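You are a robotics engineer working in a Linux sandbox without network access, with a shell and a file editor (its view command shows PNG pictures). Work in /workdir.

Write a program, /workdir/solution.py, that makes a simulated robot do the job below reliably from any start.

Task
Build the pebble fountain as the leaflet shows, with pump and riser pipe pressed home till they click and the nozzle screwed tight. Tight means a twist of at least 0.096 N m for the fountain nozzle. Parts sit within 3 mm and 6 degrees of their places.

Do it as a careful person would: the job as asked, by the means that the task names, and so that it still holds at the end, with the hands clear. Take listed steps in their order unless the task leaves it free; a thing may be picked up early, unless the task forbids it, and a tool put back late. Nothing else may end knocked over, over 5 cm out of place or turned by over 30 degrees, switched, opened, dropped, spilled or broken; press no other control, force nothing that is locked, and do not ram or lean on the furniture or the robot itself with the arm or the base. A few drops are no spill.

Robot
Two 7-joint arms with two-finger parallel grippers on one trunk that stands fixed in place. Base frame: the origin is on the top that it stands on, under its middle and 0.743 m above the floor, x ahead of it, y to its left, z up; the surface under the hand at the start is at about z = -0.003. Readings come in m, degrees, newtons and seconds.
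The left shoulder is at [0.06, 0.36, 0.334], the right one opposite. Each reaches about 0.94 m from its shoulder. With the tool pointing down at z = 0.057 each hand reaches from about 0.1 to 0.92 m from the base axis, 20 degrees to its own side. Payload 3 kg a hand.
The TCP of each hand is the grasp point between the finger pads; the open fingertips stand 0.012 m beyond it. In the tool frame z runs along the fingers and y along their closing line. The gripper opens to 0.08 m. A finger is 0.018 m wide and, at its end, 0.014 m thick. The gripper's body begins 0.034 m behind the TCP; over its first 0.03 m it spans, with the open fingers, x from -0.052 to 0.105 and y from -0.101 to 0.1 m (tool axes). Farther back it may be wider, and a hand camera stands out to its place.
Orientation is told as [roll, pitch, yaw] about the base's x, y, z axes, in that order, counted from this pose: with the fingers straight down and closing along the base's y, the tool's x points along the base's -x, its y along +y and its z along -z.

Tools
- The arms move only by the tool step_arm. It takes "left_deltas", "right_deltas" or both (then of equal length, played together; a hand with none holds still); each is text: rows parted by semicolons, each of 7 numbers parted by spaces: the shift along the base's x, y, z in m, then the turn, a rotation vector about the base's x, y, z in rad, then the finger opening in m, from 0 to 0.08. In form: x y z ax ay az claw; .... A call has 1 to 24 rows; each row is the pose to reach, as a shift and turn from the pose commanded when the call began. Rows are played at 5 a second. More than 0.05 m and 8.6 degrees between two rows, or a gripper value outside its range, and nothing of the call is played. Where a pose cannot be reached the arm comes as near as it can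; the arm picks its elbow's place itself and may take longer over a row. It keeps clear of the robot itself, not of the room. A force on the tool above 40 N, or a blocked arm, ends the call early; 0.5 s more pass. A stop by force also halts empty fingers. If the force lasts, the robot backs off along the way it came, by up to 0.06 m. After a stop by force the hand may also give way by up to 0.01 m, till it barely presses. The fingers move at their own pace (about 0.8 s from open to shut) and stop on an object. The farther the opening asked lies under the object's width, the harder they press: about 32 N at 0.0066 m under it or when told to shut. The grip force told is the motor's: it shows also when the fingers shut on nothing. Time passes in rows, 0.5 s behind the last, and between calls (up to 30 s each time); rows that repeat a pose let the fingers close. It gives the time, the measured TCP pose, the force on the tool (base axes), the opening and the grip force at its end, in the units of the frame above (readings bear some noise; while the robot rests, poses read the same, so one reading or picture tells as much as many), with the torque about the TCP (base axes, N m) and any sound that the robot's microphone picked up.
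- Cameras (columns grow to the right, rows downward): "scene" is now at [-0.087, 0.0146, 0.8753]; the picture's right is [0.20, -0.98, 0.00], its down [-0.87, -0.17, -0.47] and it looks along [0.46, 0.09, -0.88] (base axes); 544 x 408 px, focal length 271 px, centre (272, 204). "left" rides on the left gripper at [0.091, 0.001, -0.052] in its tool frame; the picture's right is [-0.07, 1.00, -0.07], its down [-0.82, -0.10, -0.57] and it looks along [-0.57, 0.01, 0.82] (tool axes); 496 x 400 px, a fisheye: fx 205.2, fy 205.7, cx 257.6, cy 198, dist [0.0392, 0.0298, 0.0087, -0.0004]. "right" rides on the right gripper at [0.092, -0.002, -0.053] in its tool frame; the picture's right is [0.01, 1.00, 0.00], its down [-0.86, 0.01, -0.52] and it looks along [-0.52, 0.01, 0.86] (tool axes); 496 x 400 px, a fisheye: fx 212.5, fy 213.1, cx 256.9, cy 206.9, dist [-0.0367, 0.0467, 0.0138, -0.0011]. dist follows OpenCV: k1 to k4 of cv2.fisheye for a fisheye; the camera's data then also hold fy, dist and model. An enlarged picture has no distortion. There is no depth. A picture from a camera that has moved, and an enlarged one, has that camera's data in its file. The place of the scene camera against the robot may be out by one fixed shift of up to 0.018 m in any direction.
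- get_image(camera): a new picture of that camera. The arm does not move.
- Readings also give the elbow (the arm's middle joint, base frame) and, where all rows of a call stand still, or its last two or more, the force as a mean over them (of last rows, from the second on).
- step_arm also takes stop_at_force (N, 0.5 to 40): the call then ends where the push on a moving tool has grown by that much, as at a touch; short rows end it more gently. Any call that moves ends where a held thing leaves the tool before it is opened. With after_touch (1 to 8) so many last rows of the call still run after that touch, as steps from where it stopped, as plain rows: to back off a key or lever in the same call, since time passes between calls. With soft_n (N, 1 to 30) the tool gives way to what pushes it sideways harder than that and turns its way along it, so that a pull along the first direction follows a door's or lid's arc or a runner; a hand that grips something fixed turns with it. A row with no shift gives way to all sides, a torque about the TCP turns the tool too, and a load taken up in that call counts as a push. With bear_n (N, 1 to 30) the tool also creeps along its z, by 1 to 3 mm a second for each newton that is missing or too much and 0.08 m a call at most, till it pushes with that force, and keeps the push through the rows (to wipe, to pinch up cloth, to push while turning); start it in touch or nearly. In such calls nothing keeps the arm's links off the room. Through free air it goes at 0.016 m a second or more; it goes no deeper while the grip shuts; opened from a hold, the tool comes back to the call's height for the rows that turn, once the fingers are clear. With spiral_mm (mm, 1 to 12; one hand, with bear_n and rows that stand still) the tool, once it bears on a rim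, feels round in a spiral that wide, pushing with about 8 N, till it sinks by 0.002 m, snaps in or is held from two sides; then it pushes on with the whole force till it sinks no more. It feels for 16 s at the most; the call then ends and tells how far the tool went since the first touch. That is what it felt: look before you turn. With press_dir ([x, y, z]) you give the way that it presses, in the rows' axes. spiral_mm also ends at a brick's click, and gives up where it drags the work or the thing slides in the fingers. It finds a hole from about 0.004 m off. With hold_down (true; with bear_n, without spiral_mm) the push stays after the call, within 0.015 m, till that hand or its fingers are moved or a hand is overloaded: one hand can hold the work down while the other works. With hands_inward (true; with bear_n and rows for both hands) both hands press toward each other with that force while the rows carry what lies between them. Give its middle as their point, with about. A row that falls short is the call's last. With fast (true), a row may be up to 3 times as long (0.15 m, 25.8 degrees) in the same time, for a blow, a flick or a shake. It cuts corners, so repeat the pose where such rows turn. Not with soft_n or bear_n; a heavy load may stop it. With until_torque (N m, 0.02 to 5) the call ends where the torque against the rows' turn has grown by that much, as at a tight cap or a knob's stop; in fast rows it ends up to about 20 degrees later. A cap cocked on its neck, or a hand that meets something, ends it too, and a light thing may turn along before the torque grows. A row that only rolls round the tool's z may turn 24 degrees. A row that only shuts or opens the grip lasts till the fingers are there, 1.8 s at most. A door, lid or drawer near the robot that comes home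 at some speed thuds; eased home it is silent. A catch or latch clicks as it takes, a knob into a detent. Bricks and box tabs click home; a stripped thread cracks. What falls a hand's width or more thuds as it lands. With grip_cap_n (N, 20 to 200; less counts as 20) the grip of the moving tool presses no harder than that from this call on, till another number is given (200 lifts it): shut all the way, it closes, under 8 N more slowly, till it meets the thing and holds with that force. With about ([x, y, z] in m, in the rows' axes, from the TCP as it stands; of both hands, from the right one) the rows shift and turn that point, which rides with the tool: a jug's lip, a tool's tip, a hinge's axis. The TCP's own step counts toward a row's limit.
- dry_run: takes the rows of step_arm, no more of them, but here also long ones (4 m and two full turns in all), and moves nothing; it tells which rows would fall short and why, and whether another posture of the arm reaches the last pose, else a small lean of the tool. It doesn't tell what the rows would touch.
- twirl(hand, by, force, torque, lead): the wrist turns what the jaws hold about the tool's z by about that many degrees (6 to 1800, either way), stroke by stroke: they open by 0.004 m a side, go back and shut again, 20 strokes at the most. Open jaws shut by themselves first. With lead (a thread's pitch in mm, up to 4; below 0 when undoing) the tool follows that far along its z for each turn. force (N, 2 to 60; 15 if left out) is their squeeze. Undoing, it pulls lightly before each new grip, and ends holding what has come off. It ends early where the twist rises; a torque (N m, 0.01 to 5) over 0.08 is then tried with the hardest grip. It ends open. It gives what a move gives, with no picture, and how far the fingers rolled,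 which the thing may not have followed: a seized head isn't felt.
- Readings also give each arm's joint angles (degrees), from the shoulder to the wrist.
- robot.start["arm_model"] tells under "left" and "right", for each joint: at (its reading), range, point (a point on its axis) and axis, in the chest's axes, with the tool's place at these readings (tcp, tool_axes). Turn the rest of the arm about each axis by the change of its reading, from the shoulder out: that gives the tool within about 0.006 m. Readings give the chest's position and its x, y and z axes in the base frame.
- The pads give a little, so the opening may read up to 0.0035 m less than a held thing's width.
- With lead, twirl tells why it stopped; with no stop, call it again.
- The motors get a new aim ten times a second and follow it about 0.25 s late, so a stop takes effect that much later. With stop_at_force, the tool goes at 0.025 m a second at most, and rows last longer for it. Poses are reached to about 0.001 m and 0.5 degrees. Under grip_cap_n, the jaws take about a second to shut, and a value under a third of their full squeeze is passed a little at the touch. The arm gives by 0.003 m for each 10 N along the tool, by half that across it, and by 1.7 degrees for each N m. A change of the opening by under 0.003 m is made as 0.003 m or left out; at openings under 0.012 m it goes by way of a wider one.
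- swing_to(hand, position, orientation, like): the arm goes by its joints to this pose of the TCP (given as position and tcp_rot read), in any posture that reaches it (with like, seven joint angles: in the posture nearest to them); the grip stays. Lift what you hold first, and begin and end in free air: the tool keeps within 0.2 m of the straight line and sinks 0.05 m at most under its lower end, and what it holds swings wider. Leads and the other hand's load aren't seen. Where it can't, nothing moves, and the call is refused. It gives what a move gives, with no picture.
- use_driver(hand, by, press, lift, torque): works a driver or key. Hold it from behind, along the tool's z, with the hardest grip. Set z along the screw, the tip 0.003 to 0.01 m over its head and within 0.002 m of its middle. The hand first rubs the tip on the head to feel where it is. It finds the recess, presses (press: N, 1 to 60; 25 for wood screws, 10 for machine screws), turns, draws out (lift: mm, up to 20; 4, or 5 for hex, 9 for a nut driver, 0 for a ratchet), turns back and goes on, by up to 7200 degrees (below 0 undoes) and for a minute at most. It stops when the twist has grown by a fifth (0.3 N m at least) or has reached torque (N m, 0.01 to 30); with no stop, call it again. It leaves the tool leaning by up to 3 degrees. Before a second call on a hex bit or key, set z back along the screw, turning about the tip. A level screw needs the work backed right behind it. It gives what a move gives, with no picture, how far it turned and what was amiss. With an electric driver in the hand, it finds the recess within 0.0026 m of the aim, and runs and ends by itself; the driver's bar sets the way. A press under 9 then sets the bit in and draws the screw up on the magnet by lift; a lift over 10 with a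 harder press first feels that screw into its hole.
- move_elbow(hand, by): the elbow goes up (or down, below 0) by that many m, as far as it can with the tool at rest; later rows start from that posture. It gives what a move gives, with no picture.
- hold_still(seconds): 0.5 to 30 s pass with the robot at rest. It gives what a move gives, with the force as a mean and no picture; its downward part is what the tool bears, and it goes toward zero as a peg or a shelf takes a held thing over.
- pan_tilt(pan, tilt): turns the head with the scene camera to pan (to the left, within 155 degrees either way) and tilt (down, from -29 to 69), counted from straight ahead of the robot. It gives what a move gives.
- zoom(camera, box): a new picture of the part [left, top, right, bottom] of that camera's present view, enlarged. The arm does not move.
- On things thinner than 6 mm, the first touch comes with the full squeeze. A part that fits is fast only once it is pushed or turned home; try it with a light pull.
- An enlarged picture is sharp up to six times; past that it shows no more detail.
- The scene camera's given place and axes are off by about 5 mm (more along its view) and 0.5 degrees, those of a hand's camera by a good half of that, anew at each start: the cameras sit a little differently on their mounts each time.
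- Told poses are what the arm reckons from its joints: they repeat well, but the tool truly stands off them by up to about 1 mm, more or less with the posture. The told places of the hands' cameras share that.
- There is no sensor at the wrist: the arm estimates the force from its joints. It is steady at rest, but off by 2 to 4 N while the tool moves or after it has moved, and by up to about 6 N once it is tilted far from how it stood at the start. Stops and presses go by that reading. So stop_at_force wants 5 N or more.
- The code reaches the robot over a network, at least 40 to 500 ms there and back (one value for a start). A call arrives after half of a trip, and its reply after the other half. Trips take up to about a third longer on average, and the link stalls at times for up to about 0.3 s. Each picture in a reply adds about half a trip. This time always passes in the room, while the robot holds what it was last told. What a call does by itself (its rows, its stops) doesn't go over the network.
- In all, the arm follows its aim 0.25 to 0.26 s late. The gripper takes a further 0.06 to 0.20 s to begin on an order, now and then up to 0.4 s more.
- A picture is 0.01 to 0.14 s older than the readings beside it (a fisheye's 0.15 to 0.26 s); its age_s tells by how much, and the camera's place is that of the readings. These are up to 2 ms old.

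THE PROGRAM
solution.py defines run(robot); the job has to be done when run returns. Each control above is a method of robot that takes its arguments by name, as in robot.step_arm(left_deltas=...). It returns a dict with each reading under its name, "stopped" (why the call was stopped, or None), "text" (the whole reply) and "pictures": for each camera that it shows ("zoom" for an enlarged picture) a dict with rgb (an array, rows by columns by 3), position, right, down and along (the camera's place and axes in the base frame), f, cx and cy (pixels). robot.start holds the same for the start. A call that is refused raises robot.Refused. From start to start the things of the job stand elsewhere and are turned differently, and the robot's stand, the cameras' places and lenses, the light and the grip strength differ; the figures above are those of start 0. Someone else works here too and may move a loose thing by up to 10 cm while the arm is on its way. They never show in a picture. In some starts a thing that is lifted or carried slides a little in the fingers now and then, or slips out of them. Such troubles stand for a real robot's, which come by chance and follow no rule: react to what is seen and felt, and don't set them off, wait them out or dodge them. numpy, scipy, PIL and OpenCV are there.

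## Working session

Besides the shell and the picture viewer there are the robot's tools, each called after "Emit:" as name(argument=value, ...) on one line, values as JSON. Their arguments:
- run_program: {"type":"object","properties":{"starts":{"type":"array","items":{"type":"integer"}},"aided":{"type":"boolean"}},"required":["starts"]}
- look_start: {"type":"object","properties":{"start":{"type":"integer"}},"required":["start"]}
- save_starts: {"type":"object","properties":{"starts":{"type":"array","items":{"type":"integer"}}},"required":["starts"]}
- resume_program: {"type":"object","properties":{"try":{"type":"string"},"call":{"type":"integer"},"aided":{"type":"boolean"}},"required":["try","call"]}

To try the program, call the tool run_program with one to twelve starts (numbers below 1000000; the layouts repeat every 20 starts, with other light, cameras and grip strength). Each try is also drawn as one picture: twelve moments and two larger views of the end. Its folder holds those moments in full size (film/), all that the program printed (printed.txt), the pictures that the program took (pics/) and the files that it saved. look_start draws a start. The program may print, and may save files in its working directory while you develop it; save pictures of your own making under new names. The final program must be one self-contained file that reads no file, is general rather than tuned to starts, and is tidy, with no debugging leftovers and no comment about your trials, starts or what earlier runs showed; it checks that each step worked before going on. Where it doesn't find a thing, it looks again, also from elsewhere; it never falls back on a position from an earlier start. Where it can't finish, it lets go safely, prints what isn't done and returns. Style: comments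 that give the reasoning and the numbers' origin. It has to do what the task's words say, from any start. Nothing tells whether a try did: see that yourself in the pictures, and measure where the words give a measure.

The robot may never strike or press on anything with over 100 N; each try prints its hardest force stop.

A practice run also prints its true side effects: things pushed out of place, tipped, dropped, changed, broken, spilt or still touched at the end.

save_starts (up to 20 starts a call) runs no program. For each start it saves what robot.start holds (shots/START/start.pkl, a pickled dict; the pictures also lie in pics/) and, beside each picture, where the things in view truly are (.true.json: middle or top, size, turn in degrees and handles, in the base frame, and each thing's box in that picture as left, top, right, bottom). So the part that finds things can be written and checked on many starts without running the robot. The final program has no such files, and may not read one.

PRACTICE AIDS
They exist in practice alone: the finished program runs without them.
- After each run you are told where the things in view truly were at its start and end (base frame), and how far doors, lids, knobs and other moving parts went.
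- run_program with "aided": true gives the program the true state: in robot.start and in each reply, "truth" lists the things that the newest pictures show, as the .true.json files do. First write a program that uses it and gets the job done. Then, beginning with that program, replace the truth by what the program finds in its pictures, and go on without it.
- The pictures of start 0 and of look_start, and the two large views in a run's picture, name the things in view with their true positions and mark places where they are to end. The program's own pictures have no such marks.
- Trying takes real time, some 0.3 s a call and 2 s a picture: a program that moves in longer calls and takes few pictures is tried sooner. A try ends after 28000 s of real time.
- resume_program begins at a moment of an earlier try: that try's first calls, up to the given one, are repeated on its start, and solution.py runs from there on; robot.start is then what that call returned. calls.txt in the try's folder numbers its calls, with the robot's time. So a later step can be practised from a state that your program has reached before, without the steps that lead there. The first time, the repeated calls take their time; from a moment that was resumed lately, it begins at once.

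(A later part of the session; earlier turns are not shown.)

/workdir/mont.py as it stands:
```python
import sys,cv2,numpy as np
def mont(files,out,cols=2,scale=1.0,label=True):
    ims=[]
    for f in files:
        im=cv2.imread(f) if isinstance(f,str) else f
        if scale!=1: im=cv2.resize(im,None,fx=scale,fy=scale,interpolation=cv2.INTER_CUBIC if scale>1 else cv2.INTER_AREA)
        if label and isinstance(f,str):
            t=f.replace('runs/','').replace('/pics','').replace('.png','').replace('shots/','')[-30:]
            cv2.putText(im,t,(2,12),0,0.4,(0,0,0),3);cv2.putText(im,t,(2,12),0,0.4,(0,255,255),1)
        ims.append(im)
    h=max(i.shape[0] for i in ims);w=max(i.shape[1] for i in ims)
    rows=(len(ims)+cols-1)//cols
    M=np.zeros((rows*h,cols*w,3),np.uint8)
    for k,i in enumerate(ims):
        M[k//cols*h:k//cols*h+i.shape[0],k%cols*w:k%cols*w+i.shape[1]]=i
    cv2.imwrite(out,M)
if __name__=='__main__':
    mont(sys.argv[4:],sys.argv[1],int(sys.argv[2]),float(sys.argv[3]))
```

Emit:
run_program(starts=[237,238,239,240,241])

```text
start 237: the program ran to its end; ended at 1373 s after 783 calls; force stops 0; side effects: none; picture: runs/082_start237/film.png
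truly, at the start (base frame, m): fountain basin middle [0.443, 0.139, 0.031], turned 167.0 degrees; filter cartridge middle [0.251, -0.062, 0.016], turned 73.0 degrees; filter cartridge middle [0.312, -0.131, 0.016], turned 174.0 degrees; fountain deck middle [0.378, 0.431, 0.009], turned -85.0 degrees; candle cup middle [0.422, -0.272, 0.005], turned -176.0 degrees; tea light middle [0.145, -0.158, 0.007], turned -42.0 degrees; candle cup middle [0.387, -0.15, 0.005], turned 96.0 degrees; tea light middle [0.224, 0.102, 0.007], turned 176.0 degrees; grey pebble middle [0.142, -0.054, 0.008], turned -47.0 degrees; spacer ring middle [0.764, 0.284, 0.005], turned 63.0 degrees; red pebble middle [0.353, -0.243, 0.008], turned 78.0 degrees; spacer ring middle [0.77, 0.388, 0.005], turned 140.0 degrees; white pebble middle [0.234, -0.204, 0.007], turned 8.0 degrees; spacer ring middle [0.298, 0.272, 0.005], turned -23.0 degrees; black pebble middle [0.388, -0.043, 0.007], turned -113.0 degrees; spacer ring middle [0.567, 0.543, 0.005], turned 16.0 degrees
truly, at the end (base frame, m): fountain basin middle [0.443, 0.139, 0.031], turned 167.0 degrees; filter cartridge middle [0.481, 0.13, 0.026], turned -12.0 degrees; fountain deck middle [0.443, 0.138, 0.063], turned 168.0 degrees; candle cup middle [0.533, 0.118, 0.063], turned -51.0 degrees; tea light middle [0.353, 0.158, 0.069], turned 65.0 degrees; candle cup middle [0.353, 0.158, 0.063], turned -112.0 degrees; tea light middle [0.533, 0.118, 0.069], turned -137.0 degrees; grey pebble middle [0.444, 0.139, 0.082], turned -13.0 degrees; red pebble middle [0.444, 0.139, 0.112], turned 12.0 degrees; spacer ring middle [0.443, 0.139, 0.127], turned -143.0 degrees; white pebble middle [0.443, 0.137, 0.141], turned -32.0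 degrees; spacer ring middle [0.443, 0.138, 0.156], turned -155.0 degrees; black pebble middle [0.442, 0.138, 0.17], turned 3.0 degrees; yellow pebble middle [0.442, 0.139, 0.199], turned -22.0 degrees; fountain pump middle [0.443, 0.139, 0.029], turned -13.0 degrees; fountain nozzle middle [0.443, 0.139, 0.22], turned -60.0 degrees
The fountain is built.

start 238: the program ran to its end; ended at 1622 s after 832 calls; force stops 0; side effects: none; picture: runs/082_start238/film.png
truly, at the start (base frame, m): fountain basin middle [0.369, 0.103, 0.021], turned -101.0 degrees; filter cartridge middle [0.235, 0.169, 0.007], turned -109.0 degrees; filter cartridge middle [0.252, -0.101, 0.007], turned 114.0 degrees; fountain deck middle [0.315, 0.423, 0.0], turned -104.0 degrees; candle cup middle [0.491, -0.023, -0.003], turned 159.0 degrees; tea light middle [0.449, -0.317, -0.002], turned -26.0 degrees; candle cup middle [0.19, 0.009, -0.003], turned -170.0 degrees; tea light middle [0.522, 0.17, -0.002], turned -65.0 degrees; grey pebble middle [0.327, -0.183, -0.001], turned 113.0 degrees; spacer ring middle [0.627, 0.29, -0.004], turned 174.0 degrees; red pebble middle [0.091, -0.219, -0.001], turned -11.0 degrees; spacer ring middle [0.681, 0.454, -0.004], turned -147.0 degrees; white pebble middle [0.196, -0.301, -0.001], turned -179.0 degrees; spacer ring middle [0.197, 0.356, -0.004], turned -117.0 degrees; black pebble middle [0.334, -0.343, -0.001], turned -83.0 degrees; spacer ring middle [0.5, 0.118, -0.004], turned 68.0 degrees
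truly, at the end (base frame, m): fountain basin middle [0.369, 0.103, 0.021], turned -101.0 degrees; fountain deck middle [0.368, 0.103, 0.051], turned -101.0 degrees; candle cup middle [0.352, 0.018, 0.052], turned 162.0 degrees; tea light middle [0.352, 0.018, 0.057], turned -173.0 degrees; candle cup middle [0.386, 0.188, 0.052], turned 178.0 degrees; tea light middle [0.386, 0.188, 0.057], turned -62.0 degrees; grey pebble middle [0.369, 0.102, 0.069], turned -101.0 degrees; red pebble middle [0.369, 0.102, 0.098], turned -76.0 degrees; white pebble middle [0.368, 0.103, 0.126], turned -121.0 degrees; spacer ring middle [0.369, 0.103, 0.167], turned 6.0 degrees; black pebble middle [0.369, 0.105, 0.153], turned -86.0 degrees; spacer ring middle [0.369, 0.103, 0.139], turned 26.0 degrees; yellow pebble middle [0.369, 0.104, 0.18], turned -111.0 degrees; fountain pump middle [0.369, 0.103, 0.019], turned -101.0 degrees; fountain nozzle middle [0.369, 0.103, 0.201], turned 138.0 degrees
The fountain is built.

start 239: the program ran to its end; ended at 1499 s after 840 calls; force stops 0; side effects: none; picture: runs/082_start239/film.png
truly, at the start (base frame, m): fountain basin middle [0.402, 0.095, 0.028], turned -98.0 degrees; filter cartridge middle [0.217, 0.186, 0.014], turned -50.0 degrees; filter cartridge middle [0.159, 0.235, 0.014], turned -30.0 degrees; fountain deck middle [0.366, 0.378, 0.007], turned -112.0 degrees; candle cup middle [0.134, -0.001, 0.004], turned -96.0 degrees; tea light middle [0.616, 0.051, 0.005], turned -136.0 degrees; candle cup middle [0.466, -0.37, 0.004], turned 46.0 degrees; tea light middle [0.34, -0.288, 0.005], turned 70.0 degrees; grey pebble middle [0.265, -0.121, 0.006], turned -113.0 degrees; spacer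 ring middle [0.679, 0.297, 0.003], turned 88.0 degrees; red pebble middle [0.384, -0.399, 0.006], turned -102.0 degrees; spacer ring middle [0.671, 0.341, 0.003], turned -69.0 degrees; white pebble middle [0.46, -0.178, 0.006], turned -42.0 degrees; spacer ring middle [0.712, 0.123, 0.003], turned 6.0 degrees; black pebble middle [0.355, -0.092, 0.006], turned -86.0 degrees; spacer ring middle [0.545, 0.383, 0.013], turned 167.0 degrees
truly, at the end (base frame, m): fountain basin middle [0.402, 0.095, 0.028], turned -98.0 degrees; filter cartridge middle [0.407, 0.133, 0.024], turned -97.0 degrees; filter cartridge middle [0.396, 0.058, 0.024], turned -98.0 degrees; fountain deck middle [0.402, 0.095, 0.059], turned -97.0 degrees; candle cup middle [0.412, 0.183, 0.06], turned -14.0 degrees; tea light middle [0.391, 0.007, 0.065], turned 85.0 degrees; candle cup middle [0.391, 0.008, 0.06], turned 158.0 degrees; tea light middle [0.413, 0.183, 0.065], turned 156.0 degrees; grey pebble middle [0.402, 0.094, 0.078], turned -98.0 degrees; spacer ring middle [0.402, 0.095, 0.121], turned 110.0 degrees; red pebble middle [0.402, 0.094, 0.107], turned -73.0 degrees; spacer ring middle [0.402, 0.095, 0.092], turned -81.0 degrees; white pebble middle [0.4, 0.095, 0.135], turned -118.0 degrees; black pebble middle [0.401, 0.096, 0.163], turned -83.0 degrees; yellow pebble middle [0.402, 0.096, 0.191], turned -108.0 degrees; fountain pump middle [0.402, 0.095, 0.027], turned -97.0 degrees
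The fountain is built.

start 240: the program ran to its end; ended at 1555 s after 913 calls; force stops 0; side effects: none; picture: runs/082_start240/film.png
truly, at the start (base frame, m): fountain basin middle [0.407, 0.141, 0.028], turned -100.0 degrees; filter cartridge middle [0.433, 0.315, 0.014], turned -65.0 degrees; filter cartridge middle [0.248, 0.255, 0.014], turned 7.0 degrees; fountain deck middle [0.295, 0.474, 0.007], turned -22.0 degrees; candle cup middle [0.118, -0.174, 0.004], turned -132.0 degrees; tea light middle [0.478, -0.278, 0.005], turned -15.0 degrees; candle cup middle [0.297, -0.242, 0.004], turned 72.0 degrees; tea light middle [0.246, 0.032, 0.005], turned 12.0 degrees; grey pebble middle [0.361, -0.141, 0.006], turned 149.0 degrees; spacer ring middle [0.496, 0.598, 0.003], turned -51.0 degrees; red pebble middle [0.183, -0.261, 0.006], turned -8.0 degrees; spacer ring middle [0.652, 0.47, 0.003], turned 73.0 degrees; white pebble middle [0.506, -0.078, 0.006], turned 171.0 degrees; spacer ring middle [0.679, 0.259, 0.003], turned 88.0 degrees; black pebble middle [0.519, 0.063, 0.006], turned -14.0 degrees; spacer ring middle [0.287, 0.141, 0.003], turned -160.0 degrees
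truly, at the end (base frame, m): fountain basin middle [0.407, 0.142, 0.028], turned -100.0 degrees; fountain deck middle [0.407, 0.141, 0.059], turned -100.0 degrees; candle cup middle [0.422, 0.229, 0.06], turned -112.0 degrees; tea light middle [0.392, 0.054, 0.065], turned 80.0 degrees; candle cup middle [0.392, 0.054, 0.06], turned -43.0 degrees; tea light middle [0.421, 0.229, 0.065], turned -168.0 degrees; grey pebble middle [0.407, 0.14, 0.078], turned -100.0 degrees; red pebble middle [0.407, 0.14, 0.107], turned -75.0 degrees; white pebble middle [0.406, 0.142, 0.135], turned -120.0 degrees; black pebble middle [0.406, 0.143, 0.163], turned -85.0 degrees; yellow pebble middle [0.407, 0.142, 0.191], turned -110.0 degrees; fountain nozzle middle [0.407, 0.142, 0.212], turned 94.0 degrees
the fingers did not close on the filter
the tea light slipped out of the fingers
The fountain is built.

start 241: the program ran to its end; ended at 1769 s after 955 calls; force stops 0; side effects: none; picture: runs/082_start241/film.png
truly, at the start (base frame, m): fountain basin middle [0.375, 0.143, 0.03], turned -98.0 degrees; filter cartridge middle [0.501, 0.022, 0.015], turned 147.0 degrees; filter cartridge middle [0.202, 0.015, 0.015], turned -48.0 degrees; fountain deck middle [0.208, 0.479, 0.008], turned -91.0 degrees; candle cup middle [0.361, -0.188, 0.005], turned -77.0 degrees; tea light middle [0.22, -0.067, 0.006], turned 49.0 degrees; candle cup middle [0.423, -0.064, 0.005], turned -138.0 degrees; tea light middle [0.511, -0.138, 0.006], turned -137.0 degrees; grey pebble middle [0.354, -0.277, 0.007], turned -178.0 degrees; spacer ring middle [0.198, 0.199, 0.004], turned -166.0 degrees; red pebble middle [0.124, -0.058, 0.007], turned -17.0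 degrees; spacer ring middle [0.555, 0.246, 0.004], turned -122.0 degrees; white pebble middle [0.459, -0.196, 0.007], turned -156.0 degrees; spacer ring middle [0.4, 0.619, 0.004], turned -30.0 degrees; black pebble middle [0.062, -0.222, 0.007], turned 93.0 degrees; spacer ring middle [0.402, 0.487, 0.014], turned 64.0 degrees
truly, at the end (base frame, m): fountain basin middle [0.374, 0.144, 0.03], turned -98.0 degrees; fountain deck middle [0.375, 0.144, 0.062], turned -98.0 degrees; candle cup middle [0.361, 0.054, 0.062], turned 170.0 degrees; tea light middle [0.388, 0.235, 0.068], turned 160.0 degrees; candle cup middle [0.388, 0.235, 0.062], turned 34.0 degrees; tea light middle [0.361, 0.053, 0.068], turned -85.0 degrees; grey pebble middle [0.375, 0.142, 0.081], turned -98.0 degrees; spacer ring middle [0.374, 0.144, 0.154], turned -160.0 degrees; red pebble middle [0.374, 0.142, 0.111], turned -73.0 degrees; white pebble middle [0.374, 0.144, 0.14], turned -118.0 degrees; black pebble middle [0.374, 0.144, 0.169], turned -83.0 degrees; yellow pebble middle [0.375, 0.144, 0.197], turned -108.0 degrees; fountain nozzle middle [0.374, 0.144, 0.219], turned -4.0 degrees
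the views of the basin do not agree
the views of the basin do not agree
the fingers did not close on the red pebble
The fountain is built.
```

View /workdir/runs/082_start241/film.png

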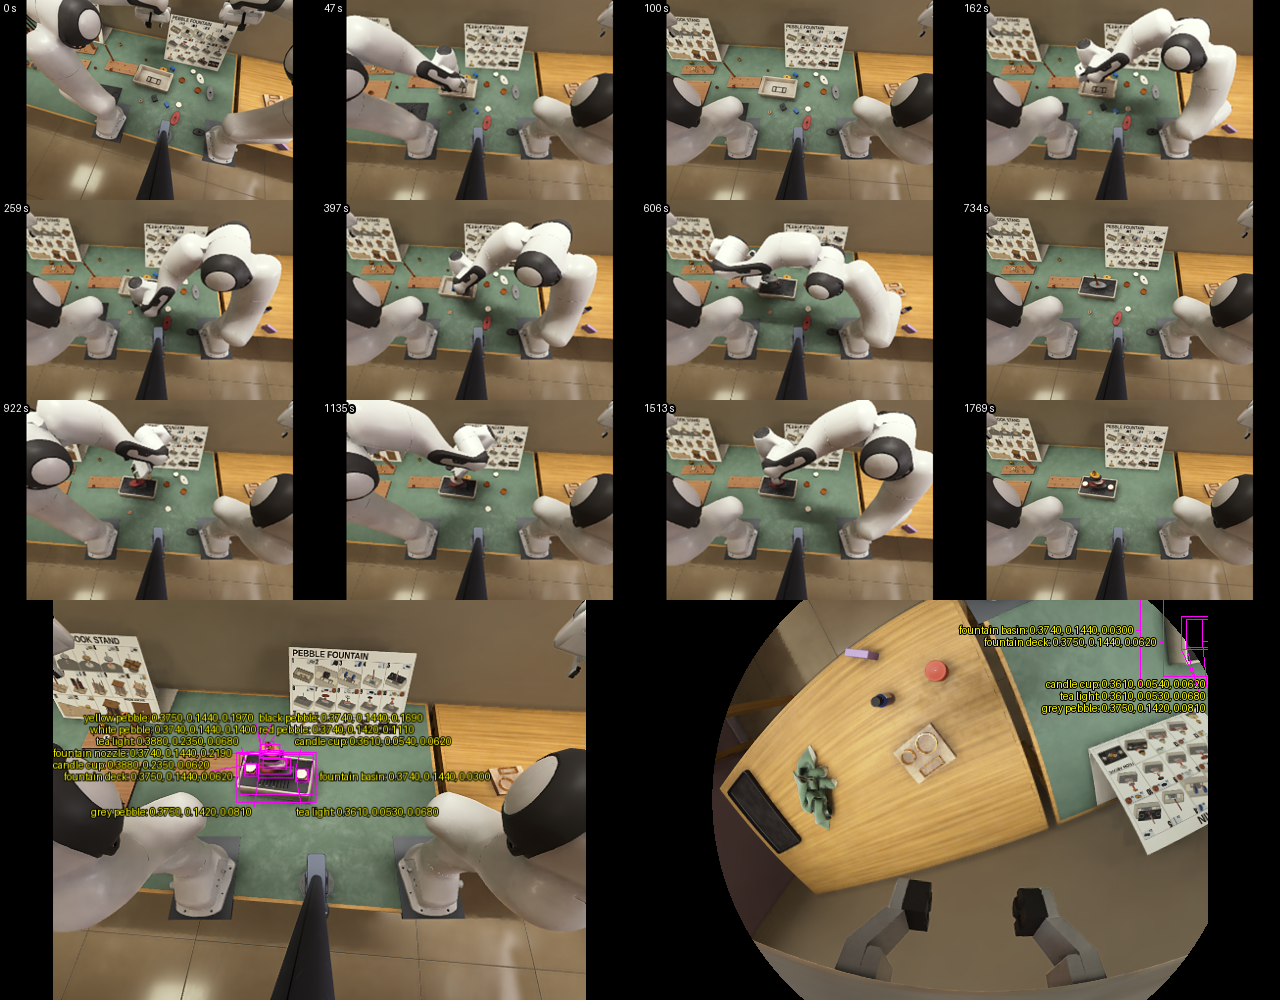

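```bash
cd /workdir && grep -n "views of the basin" solution.py; sed -n 2195,2400p solution.py
```

```text
1305:        """Set the aim of a hand's camera so that its views of the basin agree; returns the basin as they show it."""
1323:            raise Trouble("the views of the basin do not agree")
    return station


def best_views(views, count):
    """Of some pairs of a merit and a camera's shift, the shifts that show most and lie well apart."""
    def merit(some):
        apart = min(np.linalg.norm(a[1] - b[1]) for a, b in combinations(some, 2))
        return sum(map(first, some)) + min(0.6 * (count - 1), 10 * apart)
    return [shift for _, shift in max(combinations(views, count), key=merit, default=[(0, 0 * UP)])]


def nearest_turn(seat, yaw):
    """The seat's pose, turned as near to `yaw` as the part's symmetry allows."""
    period = seat.kind.period
    return upright(seat.place, yaw + (wrap(yaw_of(seat.T) - yaw, period) if period else 0))


class Job:
    def __init__(self, robot):
        self.world = World()
        self.rig = Rig(robot, self.world)
        self.arms = self.rig.arms
        self.calibrated, self.basins_tried = False, []
        self.refused = set()  # the kinds that were pushed without a click

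    def planner(self, leave_out=None):
        # Until the cameras are calibrated, the map may be out by 0.03 m.
        return Planner(self.world, self.arms, leave_out, doubtful=0.01 if self.calibrated else 0.04)

    # ---- getting to know the table

    def park_arms(self):
        if self.world.basin:
            planner = self.planner()
            for arm in self.arms:
                arm.park(planner)
            return
        # Before anything is known, they go straight up and back, over all that a table holds.
        for arm in self.arms:
            x, y, z = arm.tool[:3, 3]
            arm.glide(pose([min(x, 0.5), y, max(z, 0.42)], arm.tool[:3, :3]), step=0.04)
        for arm in self.arms:
            arm.swing(arm.q, PARKED)

    def scene_pictures(self, spots=()):
        """The head's view of the table, then enlarged pictures of some spots on it."""
        self.park_arms()
        self.rig.do("pan_tilt", pan=0, tilt=66)
        whole = self.rig.picture("scene")
        tiles = [self.rig.picture("scene", whole.frame(rectangle(0.26, 0.24, 0) + [x, y, 0])) for x, y in spots]
        return self.world.mark_ground("scene", [whole] + tiles, anew=True)

    def look_at(self, arm, planner, point, distance, lean, yaws=YAWS[::2]):
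        """Point a hand's camera at something from about that far; tells whether it could."""
        back = pose(-apply(SIGHT @ arm.lens.bracket, distance * UP))
        stations = [planner.station(arm, pose(point, tool_axes(yaw, lean)) @ back, 0) for yaw in yaws]
        for station in sorted(filter(None, stations), key=lambda station: station.strain + 30 * station.rise)[:3]:
            try:
                arm.visit(planner, station)
                return True
            except Trouble:
                continue
        return False

    def arms_over(self, planner, point, distance):
        """Bring each hand's camera in turn straight above a point, the nearer one first."""
        for arm in sorted(self.arms, key=lambda arm: np.linalg.norm(arm.tool[:3, 3] - point)):
            if self.look_at(arm, planner, point, distance, 35):
                yield arm

    def sight_fingertips(self, arm):
        """The fingertips tell how the camera is shifted on its mount, and how it is rolled."""
        pictures = [arm.picture(apply(arm.tool, slab(0.014, 0.012, -0.008, 0.018, y=y))) for y in (-0.043, 0.043)]
        found, steps = [], np.linspace(-0.009, 0.009, 7)
        for shift in sorted(product(steps, steps, steps[1::2]), key=np.linalg.norm):
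            for picture in pictures:
                picture.screens = []
                picture.remount(pose(shift))
            fit = Fit(fingertips(arm.width), pictures, arm.tool, 1, doubt(mount=(3, 0, 0.4)), 2)
            found.append((fit.closeness, pictures[0].mount))
            if fit.closeness > 0.68:  # laid on the wrong edges, it reaches about 0.45
                break
        self.world.mounts[arm.hand] = max(found, key=first)[1]

    def calibrate(self, arm):
        """Views of the basin from all round give the camera's true aim, the table's height and the kit's size."""
        world, planner, fits = self.world, self.planner(), []
        aim = world.basin.place + self.rig.random.uniform(-0.015, 0.015, 3)  # so that a second try gets other views
        if not self.look_at(arm, planner, aim, 0.3, 35):
            raise Trouble(f"the {arm.hand} hand cannot look at the basin")
        self.sight_fingertips(arm)
        basin = world.spot_basin(world.mark_ground(arm.hand, [arm.picture()]), BASIN_SCALES)
        for view in range(4):
            yaws = 120 * view + np.arange(-30, 31, 15)
            if view == 0 or any(self.look_at(arm, planner, basin.place, *how, yaws) for how in ((0.22, 0), (0.27, 15))):
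                pictures = [arm.picture(surround(basin, 0.015)), arm.picture(basin.place + circle(0.07, 0.015))]
                rough = Fit(BASIN.shape, pictures[:1], basin.T, basin.scale, doubt(10, 10, yaw=3), 8)
                fits.append(Fit(BASIN.shape + BAYS, pictures, rough.T, basin.scale, doubt(5, 5, 2, 2), 2))
        return world.reconcile(arm.hand, fits)

    def measure_basin(self):
        world, overview = self.world, self.scene_pictures()
        world.basin = world.spot_basin(overview, BASIN_SCALES, self.basins_tried)
        self.basins_tried.append(world.basin)
        world.map_clutter(overview)
        a, b = (self.calibrate(arm) for arm in self.arms)
        if not np.allclose(a.T, b.T, atol=[0.02] * 3 + [0.006]):
            raise Trouble("the two hands do not find the basin in the same place")
        world.basin = Thing(BASIN, upright((a.T + b.T)[:3, 3] / 2, yaw_of(a.T + b.T)), (a.scale + b.scale) / 2)

    def survey(self):
        """Look over the whole table, with the head and with each hand from two places that vary."""
        world = self.world
        if not self.calibrated:
            self.measure_basin()
        pictures = self.scene_pictures(product((0.17, 0.62), (-0.6, -0.2, 0.2, 0.6)))
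        if not self.calibrated:
            world.line_up_scene(pictures)
            self.calibrated = True
        planner = self.planner()
        spots = [(0.45, -0.2), (0.3, -0.58), (0.45, 0.2), (0.3, 0.58)] + 2 * world.hemmed_in
        if world.lost:  # it may lie behind the basin or the stack, or have rolled toward the robot
            spots += [world.basin.place + [0.15, 0, 0]] + [place - [0.1, 0, 0] for place in world.lost.values()]
        for spot in sorted(spots, key=lambda spot: spot[1]):
            arm = self.arms[int(spot[1] < 0)]
            below = np.r_[spot[:2] + self.rig.random.uniform(-0.05, 0.05, 2), 0]
            if self.look_at(arm, planner, below, 0.5, 35):
                views = [arm.picture(), arm.picture(below + circle(0.25, 0))]
                pictures += world.mark_ground(arm.hand, views, anew=True)
        world.take_stock(pictures)
        for kind in world.lost:
            self.seek(kind, pictures)
            world.map_clutter([picture for picture in pictures if picture.whole])

    def seek(self, kind, pictures):
        """Follow the leads to a fallen part, until a close look leaves no doubt."""
        world, found = self.world, []
        for picture in pictures:
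            picture.screens = picture.robot + world.fountain()
        for lead in world.leads(kind, pictures):
            if all(part.quality < 0.5 for part in found):
                found += self.size_up(lead)
        if found:
            world.recover(best_of(found))

    def close_view(self, arm, part, margin):
        picture = self.world.mark_ground(arm.hand, [arm.picture(), arm.picture(surround(part, margin))])[1]
        picture.screens += self.world.fountain()
        return picture

    def close_views(self, part):
        """Three pictures of a part from above. The hand only shifts between them, so they share the arm's error."""
        planner, fountain, pictures = self.planner(), self.world.fountain(), []
        distance, margin = (0.4, 0.11) if part.kind is DECK else (0.3, 0.035)
        for arm in self.arms_over(planner, part.middle, distance):
            arm.jaws(WIDEST)
            centre, views = arm.tool, []
            for offset in np.r_[circle(0, 0, 1), circle(0.05, 0, 8), circle(0.1, 0, 12)]:
                view = arm.view_from(shifted(centre, offset))
                view.screens += fountain
                if planner.can_sidestep(arm, centre, offset):
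                    views.append((view.shows(surround(part, 0.01)).mean() - np.linalg.norm(offset), offset))
            for offset in best_views(views, 3) * (len(views) > 4):
                arm.glide(shifted(centre, offset), rest=3)
                pictures.append(self.close_view(arm, part, margin))
                arm.glide(centre)
            if pictures:
                break
        return pictures

    def size_up(self, part):
        """Yields a fallen part as it is seen to lie, if it is there. Other things reach a quality of 0.35."""
        if part.kind is PIPE and not part.tumbled:  # that shows badly from above
            yield part
            return
        pictures = self.close_views(part)
        seen = pictures and self.world.close_up(part, pictures)
        if seen and seen.quality > 0.4:
            yield seen

    def check_neighbours(self, arm):
        """Bare mat where a thing near the hand should be means that the map is out of date."""
        picture = self.world.mark_ground(arm.hand, [arm.picture()])[0]
        for thing in self.world.loose + [self.world.basin]:
            if thing.quality > SURE and np.linalg.norm(thing.place - arm.tool[:3, 3]) < 0.3:
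                if np.mean(picture.marked(thing.core(), picture.bare) & picture.shows(thing.core())) > 0.6:
                    self.world.mistaken.append(thing)
                    raise Trouble(f"the {thing.kind.name} is no longer where it was")

    # ---- taking a part

    def plan(self, seat, parts):
        """The best next move toward filling a seat with one of these parts."""
        planners, moves = [self.planner(leave_out=part) for part in parts], []
        for way in (Planner.fitting, Planner.staging, Planner.dragging):
            if not any(move.cost < 2 * EASY for move in moves):
                moves += filter(None, (way(planner, part, seat) for planner, part in zip(planners, parts)))
        return min(moves, key=lambda move: move.cost + 10 * (move.part.quality < SURE), default=None)

    def make_room(self, seat, parts):
        """No move serves. First look again, from more sides; then put a part that lies in the way aside."""
        world = self.world
        places, world.hemmed_in = world.hemmed_in, []
        for place in places:
            for other in sorted(world.loose, key=lambda thing: np.linalg.norm(thing.place - place))[1:4]:
                its_seat = world.seated(next(step for step in STEPS[world.done:] if step[0] is other.kind))
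```

```bash
cd /workdir && head -120 runs/082_start241/calls.txt | cut -c1-160; ls runs/082_start241/pics | head -80
```

```text
1 1.7 s step_arm
2 3.2 s step_arm
3 5.8 s swing_to
4 8.7 s swing_to
5 10.1 s pan_tilt
6 10.4 s get_image
7 14.6 s swing_to
8 15.9 s swing_to
9 17.5 s step_arm
10 17.8 s zoom
11 18.2 s zoom
12 18.6 s get_image
13 20.1 s zoom
14 20.5 s zoom
15 22.3 s swing_to
16 24.9 s swing_to
17 27.6 s swing_to
18 29.5 s swing_to
19 31.1 s step_arm
20 31.4 s zoom
21 31.8 s zoom
22 34.0 s swing_to
23 36.3 s swing_to
24 38.5 s swing_to
25 40.4 s swing_to
26 42.0 s step_arm
27 42.3 s zoom
28 42.7 s zoom
29 46.6 s swing_to
30 48.2 s step_arm
31 48.4 s zoom
32 48.8 s zoom
33 51.0 s swing_to
34 52.9 s swing_to
35 54.4 s swing_to
36 55.6 s pan_tilt
37 55.9 s get_image
38 59.9 s swing_to
39 61.5 s step_arm
40 61.7 s zoom
41 62.1 s zoom
42 62.6 s get_image
43 63.8 s zoom
44 64.2 s zoom
45 66.0 s swing_to
46 68.3 s swing_to
47 70.0 s swing_to
48 71.8 s swing_to
49 73.3 s step_arm
50 73.7 s zoom
51 74.1 s zoom
52 76.3 s swing_to
53 78.6 s swing_to
54 80.8 s swing_to
55 82.7 s swing_to
56 84.3 s step_arm
57 84.6 s zoom
58 85.0 s zoom
59 88.9 s swing_to
60 90.5 s step_arm
61 90.8 s zoom
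62 91.2 s zoom
63 93.5 s swing_to
64 96.2 s swing_to
65 98.5 s swing_to
66 99.7 s pan_tilt
67 100.0 s get_image
68 103.6 s swing_to
69 104.9 s swing_to
70 106.5 s step_arm
71 106.7 s zoom
72 107.2 s zoom
73 107.6 s get_image
74 108.9 s zoom
75 109.4 s zoom
76 111.1 s swing_to
77 113.5 s swing_to
78 115.7 s swing_to
79 117.7 s swing_to
80 119.2 s step_arm
81 119.5 s zoom
82 119.9 s zoom
83 122.1 s swing_to
84 124.4 s swing_to
85 126.6 s swing_to
86 128.5 s swing_to
87 130.1 s step_arm
88 130.4 s zoom
89 130.8 s zoom
90 134.7 s swing_to
91 136.2 s step_arm
92 136.5 s zoom
93 136.9 s zoom
94 139.3 s swing_to
95 141.4 s swing_to
96 142.9 s swing_to
97 145.4 s swing_to
98 148.6 s swing_to
99 149.8 s swing_to
100 151.4 s step_arm
101 151.7 s zoom
102 152.1 s zoom
103 152.6 s get_image
104 153.8 s zoom
105 154.2 s zoom
106 156.6 s swing_to
107 158.1 s step_arm
108 158.4 s zoom
109 158.8 s zoom
110 162.0 s swing_to
111 163.6 s step_arm
112 163.9 s zoom
113 164.3 s zoom
114 169.6 s swing_to
115 171.2 s step_arm
116 171.4 s zoom
117 171.9 s zoom
118 173.7 s swing_to
119 176.6 s swing_to
120 179.5 s swing_to
000_left.json
000_left.png
000_right.json
000_right.png
000_scene.json
000_scene.png
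007_scene.json
007_scene.png
012_zoom.json
012_zoom.png
013_zoom.json
013_zoom.png
014_left.json
014_left.png
015_zoom.json
015_zoom.png
016_zoom.json
016_zoom.png
024_zoom.json
024_zoom.png
025_zoom.json
025_zoom.png
033_zoom.json
033_zoom.png
034_zoom.json
034_zoom.png
038_zoom.json
038_zoom.png
039_zoom.json
039_zoom.png
045_scene.json
045_scene.png
049_zoom.json
049_zoom.png
050_zoom.json
050_zoom.png
051_left.json
051_left.png
052_zoom.json
052_zoom.png
053_zoom.json
053_zoom.png
061_zoom.json
061_zoom.png
062_zoom.json
062_zoom.png
070_zoom.json
070_zoom.png
071_zoom.json
071_zoom.png
075_zoom.json
075_zoom.png
076_zoom.json
076_zoom.png
082_scene.json
082_scene.png
087_zoom.json
087_zoom.png
088_zoom.json
088_zoom.png
089_left.json
089_left.png
090_zoom.json
090_zoom.png
091_zoom.json
091_zoom.png
098_zoom.json
098_zoom.png
1004_zoom.json
1004_zoom.png
1007_zoom.json
1007_zoom.png
1009_zoom.json
1009_zoom.png
100_zoom.json
100_zoom.png
1010_zoom.json
1010_zoom.png
107_zoom.json
107_zoom.png
```

```bash
cd /workdir && sed -n 1225,1345p solution.py; cat lib.py; sed -n '/^def run/,$p' solution.py; grep -n "def persist" -A40 solution.py | head -80
```

```text
        self.lost = {}  # for each kind of which a part has fallen, where that happened
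        self.jolted = False  # whether a part has fallen since the stack was last looked at
        self.done = self.checked = 0  # how many parts have been put in, and how many steps are finished

    @property
    def table(self):
        return self.basin.place[2] if self.basin else 0.0  # the robot stands on the table's level

    @property
    def scale(self):
        return self.basin.scale

    @property
    def covered(self):
        return any(step[0] is DECK for step in STEPS[:self.done])

    def seated(self, step):
        """The part of a step where it belongs."""
        kind, x, z, yaw = step
        return Thing(kind, self.basin.T @ upright(np.array([x, 0, z]) * self.scale / 1000, yaw), self.scale)

    def built(self):
        return [self.seated(step) for step in STEPS[:self.done]]

    def walls(self):
        return [self.basin.T @ pose(rotation=self.scale * np.eye(3)) @ B for B in WALLS]

    def fountain(self):
        """Boxes round what stands of it."""
        return self.walls() + [B for thing in self.built() for B in thing.boxes()]

    def fitted(self, kind):
        return next(thing for thing in self.built() if thing.kind is kind)

    def lose(self, kind, place):
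        self.lost[kind], self.jolted = place, True

    def take_back(self):
        """The last part is not in after all."""
        self.done -= 1
        self.lose(STEPS[self.done][0], self.basin.place)

    def things(self):
        return [thing for thing in (self.basin, self.board, *self.built(), *self.loose) if thing]

    def mark_ground(self, camera, pictures, anew=False):
        """Mark the mat in a whole picture and in enlarged parts of it, which have a colour cast of their own."""
        whole, cells = pictures[0], map_cells(COARSE, self.table).reshape(-1, 3)
        if anew or camera not in self.mat:
            self.mat[camera] = mat_tone(whole, self.table, self.mat.get(camera))
        whole.tints, whole.bare = against(tones(whole), self.mat[camera], MAT_SPREAD)
        for picture in pictures[1:]:
            image, common = tones(picture), cells[picture.holds(picture.project(cells))]
            near, far = (p.sample(p.project(common)[None], x)[0] for p, x in ((picture, image), (whole, whole.tints)))
            on_mat = whole.marked(common, whole.bare)
            tone = np.median(near[on_mat] if on_mat.sum() > 50 else near - far, 0)
            picture.tints, picture.bare = against(image, tone, MAT_SPREAD)
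        return pictures

    def spot_basin(self, pictures, scales, tried=()):
        """The best sighting of the basin, the same way round as before; places `tried` in vain count for less.

        At first its x axis is taken to the robot's right, as the leaflet shows it to a reader."""
        def merit(thing, picture):
            """The deck and some boards have much the same outline, but the open basin is nine tenths pale."""
            pale = WHITE.coloured(picture.tints[picture.silhouette(thing.solids())]) | self.covered
            return thing.quality * (0.5 + pale.sum() / (1 + len(pale))) * 0.8 ** sum(map(thing.clashes, tried))

        # What borders on it can spoil its island, so it is always sought round its last sighting (good to 30 mm).
        likely = [self.basin.place + level_shifts(40, 15)] if self.basin else []
        found = [(merit(thing, picture), thing) for picture in pictures
                 for thing in Search(picture, picture.bare, self.table).sightings(BASIN, scales, likely)
                 if thing.quality > LEAST_QUALITY]
        if not found:
            raise Trouble("the basin is not to be seen")
        seen = max(found, key=first)[1]
        before = yaw_of(self.basin.T) if self.basin else -90
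        return seen.at(upright(seen.place, before + wrap(yaw_of(seen.T) - before, 180)))

    def reconcile(self, hand, fits):
        """Set the aim of a hand's camera so that its views of the basin agree; returns the basin as they show it."""
        mount = self.mounts[hand]

        def unpack(x):
            return Thing(BASIN, upright(x[:3] / 1000, x[3]), x[4]), nudged(mount, np.r_[0, 0, 0, x[5:], 0])

        def misses(x):
            """In units of what an arm is out by from one posture to the next: 1 mm and a quarter of a degree."""
            basin, aimed = unpack(x)
            for fit in fits:
                carrier, eye = fit.pictures[0].carrier, fit.pictures[0].eye
                seen = pose(eye + (fit.T[:3, 3] - eye) * basin.scale / fit.scale, fit.T[:3, :3])
                miss = inverse(basin.T) @ carrier @ aimed @ inverse(carrier @ mount) @ seen
                yield from np.r_[1000 * miss[:3, 3], 4 * np.degrees(rotvec(miss[:3, :3]))]

        guess = np.r_[1000 * fits[0].T[:3, 3], yaw_of(fits[0].T), 1, 0, 0]
        best = optimize.least_squares(lambda x: list(misses(x)), guess)
        if len(fits) < 3 or min(fit.support for fit in fits) < 0.6 or abs(best.fun).max() > 4:
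            raise Trouble("the views of the basin do not agree")
        basin, self.mounts[hand] = unpack(best.x)
        return basin

    def line_up_scene(self, pictures):
        """Correct the scene camera's place by the basin, which the hands have measured."""
        def remount(mount):
            for picture in pictures:
                picture.remount(mount)

        whole, found = pictures[0], []
        seen = self.spot_basin([whole], self.scale * np.array([0.97, 1, 1.03]))
        # A sighting may be out by the rim and the ledge (15 mm), while a fit finds the right edges only within 3 mm.
        for eye in whole.eye + self.basin.place - seen.place + level_shifts(15, 7):
            remount(pose(apply(inverse(whole.carrier), eye)))
            fit = Fit(BASIN.shape + BAYS, pictures, self.basin.T, self.scale, doubt(mount=(10, 0.3, 0.3)))
            found.append((fit.closeness, whole.mount))
        self.mounts["scene"] = max(found, key=first)[1]
        remount(self.mounts["scene"])

    def follow_basin(self, seen, pictures):
        """Take up a new place of the basin if it has been moved. A sighting may be out by the width of its rim."""
        if seen.quality > SURE and not np.allclose(seen.T, self.basin.T, atol=[0.03] * 3 + [0.006]):
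import glob,pickle,time,sys
for f in sorted(glob.glob('src/*.py')): exec(compile(open(f).read(),f,'exec'))
from mont import mont
LOG=open('/dev/null','w')
np.set_printoptions(suppress=True,precision=2,linewidth=200)
SURV=sorted(glob.glob('runs/02[78]_start*/survey.pkl'))
STARTS=[int(f[14:16]) for f in SURV]
def surv(s): return pickle.load(open([f for f in SURV if f'start{s}/' in f][0],'rb'))
def survpics(S):
    K={h:Kinematics(S['start'],h) for h in HANDS};out=[]
    for cam,key,d,L in S['pics']:
        sc=cubes(POST_BALLS[:-1])
        for h in HANDS:
            T,u,f=arm_balls(K[h],L[h+'_joint angles'])
            sc+=cubes(np.r_[u[0],f[0],stand_balls(K[h].shoulder)])+[T[0]@B for B in PALM+fingers(.08)]
        p=Picture(d,None,np.eye(4),sc,key!='zoom');p.camera=cam;out.append(p)
    return out
def drawon(pic,things,gamma=.7,label=True):
    im=(255*(pic.rgb[:,:,::-1]/255.)**gamma).astype(np.uint8)
    for t in things:
        P,_=model_edges(t.kind.shape if hasattr(t,'kind') else t.shape,t.T,t.scale,pic)
        U=pic.project(P)[pic.shows(P)]
        for u in U: cv2.circle(im,tuple((u*16).round().astype(int)),14,(255,0,255),-1,cv2.LINE_AA,4)
        if len(U) and label and hasattr(t,'kind'): cv2.putText(im,'%s %.2f'%(t.kind.name[:3],t.quality),tuple(U.max(0).astype(int)),0,.4,(0,255,255),1)
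    return im
NAMES={'fountain basin':BASIN,'filter cartridge':FILTER,'candle cup':CUP,'white pebble':WHITE,'grey pebble':GREY,'fountain deck':DECK,'black pebble':BLACK,'red pebble':RED,'tea light':LIGHT,'spacer ring':RING,'fountain pump':PUMP,'yellow pebble':YELLOW}
def markall(P,W):
    I=[i for i,p in enumerate(P) if p.whole]
    for a,b in zip(I,I[1:]+[len(P)]): W.mark_ground('x',P[a:b],True)
    return P
def trueworld(s):
    S=surv(s);P=survpics(S);tr=S['truth'][0]
    markall(P,World())
    W=World();W.basin=Thing(BASIN,upright([*tr['centre'][:2],tr['foot_top_z'][0]],tr['yaw']),tr['size'][0]/.251)
    W.basin.T=upright(W.basin.place,-90+wrap(yaw_of(W.basin.T)+90,180));W.line_up_scene(P[:9])
    for p in P: p.remount(W.mounts[p.camera]);p.screens+=W.basin.boxes()
    return S,P,W
exec(open('learn.py').read())

KINDS={k.name:k for k in {s[0] for s in STEPS}}
class FakeArm:
    def __init__(s,start,h):
        s.hand=h;s.kinematics=Kinematics(start,h);s.stand=stand_balls(s.kinematics.shoulder);s.failures=[];s.trail=[];s.q=PARKED
        o=Kinematics(start,HANDS[h=='left']);T,u,f=arm_balls(o,PARKED)
        s.neighbour=np.r_[stand_balls(o.shoulder),u[0],f[0],hand_balls(T,NO_LOAD)[0]]
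def loadworld(s):
    D=pickle.load(open(f'tmp/w{s}.pkl','rb'));W=World();W.basin=Thing(BASIN,D['basin'],D['scale']);W.board=Thing(BOARD,D['board'],W.scale);W.clutter=D['clutter'];W.bare=D.get('bare')
    W.loose=[Thing(KINDS[n],T,W.scale,q) for n,T,q in D['loose']]
    W.leaflets=[Thing(LEAFLET,*l) for l in D.get('leaflets',[])]
    return W,[FakeArm(D['start'],h) for h in HANDS]
def mapimg(pl):
    h=np.clip((pl.heights-pl.world.table)/.35,0,1)**.5
    return cv2.applyColorMap(np.uint8(255*h),cv2.COLORMAP_TURBO)[::-1,::-1][50:620,100:1000]

def loadfit(f):
    D=pickle.load(open(f,'rb'));P=[]
    for d in D['pics']:
        p=Picture.__new__(Picture);p.__dict__.update(d);p.rgb=cv2.imdecode(p.rgb,1);p.remount(p.mount);P.append(p)
        if d.get('tone') is not None: p.tints,p.bare=against(tones(p),d['tone'],MAT_SPREAD)
    return D,P

KINDS.update({k.name:k for k in (BASIN,BOARD,LEAFLET)})
def unplain(d): return d and Thing(KINDS[d[0].rstrip('01')],*d[1:])
def loadstate(pat):
    "pat like 040*71/t716"
    D=pickle.load(open(glob.glob(f'runs/{pat}.pkl')[0],'rb'));W=World();W.__dict__.update(D['world'])
    for k,v in D['one'].items(): setattr(W,k,unplain(v))
    for k,v in D['many'].items(): setattr(W,k,[unplain(x) for x in v])
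    A=[FakeArm(D['start'],h) for h in HANDS]
    for a,d in zip(A,D['arms']): a.tool,a.opening,a.q,a.held=*d[:3],unplain(d[3])
    return W,A
import json,os
def loadpics(run,lo,hi,W):
    "survey pictures of a run, from its pics folder"
    D=pickle.load(open(glob.glob(f'runs/{run}/s*.pkl')[0],'rb'));st=D['start'];A=[FakeArm(st,h) for h in HANDS];out=[];br={}
    for h in HANDS:
        tool=pose(st[h+'_position'],Rotation.from_euler('xyz',st[h+'_tcp_rot'],degrees=True).as_matrix()@FINGERS_DOWN);br[h]=Picture(st['pictures'][h],tool@SIGHT).bracket
    for f in sorted(glob.glob(f'runs/{run}/pics/*.png'),key=lambda f:int(os.path.basename(f).split('_')[0])):
        n,key=os.path.basename(f)[:-4].split('_')
        if key!='zoom': cam=key
        if not lo<=int(n)<=hi: continue
        d=json.load(open(f[:-3]+'json'));d['rgb']=cv2.imread(f)[:,:,::-1];car=None if cam=='scene' else Picture(d).T@inverse(br[cam])
        sc=cubes(POST_BALLS[:-1])
        for a in A:
            T,u,fo=arm_balls(a.kinematics,PARKED);sc+=cubes(a.stand)
            sc+=[car@inverse(SIGHT)@B for B in PALM+fingers(.08)] if a.hand==cam else cubes(np.r_[u[0],fo[0]])+[T[0]@B for B in PALM+fingers(.08)]
        p=Picture(d,car,W.mounts[cam],sc,key!='zoom');p.n=n
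        out.append(p)
    return markall(out,W)
def moves(W,A,seat,parts):
    J=Job.__new__(Job);J.world,J.arms,J.calibrated=W,A,True;t=time.time();m=J.plan(seat,parts)
    return m and '%s %s lean %.0f cost %.0f %.0fs'%('fit' if m.goal is seat else 'drag' if m.dragged else 'stage' if m.goal else 'right',m.take.arm.hand,180-tilt_of(m.take.tool),m.cost,time.time()-t)
def surveys(run):
    W,A=loadstate(run+"/s%d"%min(int(os.path.basename(f)[1:-4]) for f in glob.glob(f"runs/{run}/s*.pkl")))
    ns=[n for n,f in sorted((int(os.path.basename(f).split('_')[0]),f) for f in glob.glob(f'runs/{run}/pics/*.png')) if 'scene' in f][2:]
    def pics(k):
        P=loadpics(run,ns[k],ns[k]+34,W);i=9
        while i+1<len(P) and P[i].whole and not P[i+1].whole and P[i].eye[2]>.45 and P[i].dist is not None: i+=2
        return P[:i]
    return W,pics,len(ns)
def crop(p,t,size=200,things=None):
    u=p.project(t.place);r=int(pixels_per_mm(p,t.place)*230)
    return cv2.resize(cv2.getRectSubPix(drawon(p,things or [t],label=False),(r,r),tuple(u)),(size,size))
def resurvey(run,u):
    "state of dump u<call>, and the survey that followed it"
    W,A=loadstate(f'{run}/u{u}');D=pickle.load(open(f'runs/{run}/u{u}.pkl','rb'));W.lost={KINDS[n]:v for n,v in D['lost'].items()};W.tints={KINDS[n]:np.float32(v) for n,v in D['tints'].items()}
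    calls=[int(l.split()[0].strip(':.')) for l in open(f'runs/{run}/calls.txt') if 'pan_tilt' in l]
    ns=[n for n,f in sorted((int(os.path.basename(f).split('_')[0]),f) for f in glob.glob(f'runs/{run}/pics/*_scene.png'))][1:]
    s0=min(int(os.path.basename(f)[1:-4]) for f in glob.glob(f"runs/{run}/s*.pkl"))
    def pics(n):
        P=loadpics(run,n,n+34,W);i=9
        while i+1<len(P) and P[i].whole and not P[i+1].whole and P[i].eye[2]>.45 and P[i].dist is not None: i+=2
        return P[:i]
    W.first_parts=loadstate(f'{run}/s{s0}')[0].loose;W.first_pictures=pics(ns[sum(c<s0 for c in calls)-1]);P=pics(ns[sum(c<=u for c in calls)])
    W.take_stock(P)
    for p in P: p.screens=p.robot+W.fountain()
    return W,A,P
def restock(run,dump,k):
    "survey k of a run, replayed in the state of a dump"
    W0,pics,n=surveys(run);W,A=loadstate(f'{run}/{dump}');D=pickle.load(open(f'runs/{run}/{dump}.pkl','rb'))
    W.lost={KINDS[n]:v for n,v in D['lost'].items()};W.tints={KINDS[n]:list(np.float32(v)) for n,v in (D['tints'] or {}).items()}
    W.first_parts,W.first_pictures=(W0.loose,pics(0)) if k else ([],[])
    P=pics(k);W.take_stock(P);return W,A,P
_ST=None
def scenepic(f):
    global _ST
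    if _ST is None:
        st=pickle.load(open('runs/074_start230/s79.pkl','rb'))['start'];_ST=cubes(POST_BALLS[:-1])
        for a in [FakeArm(st,h) for h in HANDS]:
            T,u,fo=arm_balls(a.kinematics,PARKED);_ST+=cubes(a.stand)+cubes(np.r_[u[0],fo[0]])+[T[0]@B for B in PALM+fingers(.08)]
    d=json.load(open(f[:-3]+'json'));d['rgb']=cv2.imread(f)[:,:,::-1]
    return World().mark_ground('scene',[Picture(d,None,np.eye(4),_ST,True)],True)[0]
def run(robot):
    job = Job(robot)
    job.build()
    if job.world.basin:
        job.stand_clear()
    undone = [step[0].name for step in STEPS[job.world.checked:]]
    print("Not done: " + ", ".join(undone) if undone else "The fountain is built.")
```

```bash
cd /workdir && grep -n "^class \|^def " solution.py | head -150; ls tmp | head -100
```

```text
27:class Trouble(Exception):
31:class Refusal(Trouble):
37:def unit(v):
42:def first(row):
46:def wrap(angle, period=360.0):
50:def turn(axis, degrees):
58:def pose(position=(0, 0, 0), rotation=np.eye(3)):
64:def upright(position, yaw=0.0):
68:def shifted(T, by):
72:def inverse(T):
76:def apply(T, points):
80:def yaw_of(T):
84:def tilt_of(T):
88:def between(a, b):
94:def rotvec(R):
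98:def from_rotvec(v):
102:def tool_axes(yaw, lean=0.0):
107:def angle_about(axis, u, v):
113:def two_angles(a, b, u, v, branch):
124:def rotate(R, v):
128:def transposed(R):
132:class Kinematics:
221:def box(x, y, z, pitch=0.0):
227:def skin(boxes, spacing):
248:def fingers(opening):
255:def balls(centres, radius):
278:def berth(points):
284:def stand_balls(shoulder):
291:def arm_balls(kinematics, q):
304:def hand_balls(tools, load, grow=0.0):
311:def carried(tools, points):
316:def gap(these, those):
323:def cubes(spheres):
335:class Picture:
426:def disc(radius):
433:def circle(radius, z, n=48):
438:def rectangle(hx, hy, z, x=0.0):
442:def lathe(*profile):
446:def slab(hx, hy, low, high, x=0.0, y=0.0):
450:def rounded_box(hx, hy, low, high, corner, fillet):
456:def along_loop(corners, n, view=np.zeros(3)):
466:def outline(cloud, n=64):
478:def rim(corners, n=32, side=0):
489:def only(edges, test):
497:def upended(edges, height):
505:def line(a, b):
511:def fingertips(opening):
519:def model_edges(shape, T, scale, picture):
527:def edge_pixels(picture, points, directions):
533:def pixels_per_mm(picture, point):
540:def seek_edges(picture, image, pixels, normals, reach):
555:def nudged(T, by):
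560:def doubt(across=0.0, height=0.0, tilt=0.0, yaw=0.0, size=0.0, mount=(0.0, 0.0, 0.0)):
565:class Fit:
618:class Kind:
643:def pebble(name, colour, half_length, half_width, height, waves):
737:def map_cells(step, z):
742:def tones(picture):
752:def mat_tone(picture, table, known):
763:def against(pixels, tone, spread):
774:class Thing:
832:def edge_image(picture, bare, blur):
837:def edge_scores(shape, T, scale, shifts, apart, picture, image):
847:def best_match(shape, scale, places, yaws, step, picture, image, rotation=np.eye(3)):
859:def level_shifts(far, count):
864:def match_near(shape, thing, picture, far, turned=0):
872:class Search:
952:def closest(fits):
956:def best_fit(kind, pictures, guesses, *more, rough=False):
962:def ground_scale(picture):
967:def likeness(picture, samples):
981:def blobs(part, samples, picture, known):
990:def blob_votes(views, points, occlusion):
1000:def attitudes(kind):
1008:def at_rest(part, level):
1016:def pose_of(part, middle, levels, samples, pictures):
1065:def orange(picture, size, blur):
1072:def copper_bars(pictures, cells):
1086:def copper_rod(pictures, earlier, table):
1098:def copper_view(picture, pipe, reach):
1104:def outline_contrast(pipe, picture, image, reach):
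1116:def traced(pipe, pictures):
1142:def best_of(things):
1146:def grouped(sightings):
1158:def among(thing, others):
1162:def share_out(sightings, kinds, mistaken):
1175:def level_of(thing, height=None):
1181:def spots_on(level):
1185:def tints_at(spots, pictures):
1190:def searches_on(level, pictures):
1202:def lowest_view(picture, cells, clear, size):
1214:class World:
1556:def hand_skin(opening_mm):
1562:def look_up(heights, step, points):
1567:def stamp(heights, cloud, margin):
1574:def load_balls(part, tool):
1580:def tips_height(tool):
1584:def width_across(part, tool):
1593:def opening_for(part, tool):
1597:def grip_on(part, yaw, lean):
1605:def equivalents(thing):
1610:def squared(part, tool):
1619:def grips_on(part, leans, step):
1646:def grips_beside(part, basin, leans):
1659:def rests(held, opening):
1671:class Planner:
1970:class Arm:
2143:class Rig:
2186:def surround(thing, margin):
2191:def easiest(stations, purpose):
2198:def best_views(views, count):
2206:def nearest_turn(seat, yaw):
2212:class Job:
2847:def run(robot):
a.png
a.py
b.png
basins.pkl
c.png
cal.pkl
d.png
e.py
l.py
leaf.png
lu0.npy
lu1.npy
m20.pkl
m20.png
m21.png
m22.png
m23.png
m24.png
m25.png
m26.png
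m27.png
m28.png
m29.png
m30.png
m31.png
mem.pid
mem.txt
near.py
nozzle_check.png
o1
o1.txt
o2
o2.txt
pebobs.pkl
probe.py
probe2.py
prof
q.py
route40.pkl
route41.pkl
route42.pkl
route43.pkl
route44.pkl
route45.pkl
route46.pkl
route47.pkl
route48.pkl
route49.pkl
route52.pkl
route53.pkl
route54.pkl
route55.pkl
route56.pkl
route57.pkl
route58.pkl
route59.pkl
spot0.pkl
spot1.pkl
start20.pkl
t8.txt
v.py
v2.py
w.png
w40.pkl
w41.pkl
w42.pkl
w43.pkl
w44.pkl
w45.pkl
w46.pkl
w47.pkl
w48.pkl
w49.pkl
w52.pkl
w53.pkl
w54.pkl
w55.pkl
w56.pkl
w57.pkl
w58.pkl
w59.pkl
wb
x.py
y.py
z160_015.jpg
z160_016.jpg
z160_017.jpg
z160_023.jpg
z160_026.jpg
z160_031.jpg
z160_041.jpg
z160_050.jpg
z160_051.jpg
z160_052.jpg
z160_053.jpg
z160_058.jpg
z160_066.jpg
z160_069.jpg
z160_072.jpg
z160_074.jpg
```

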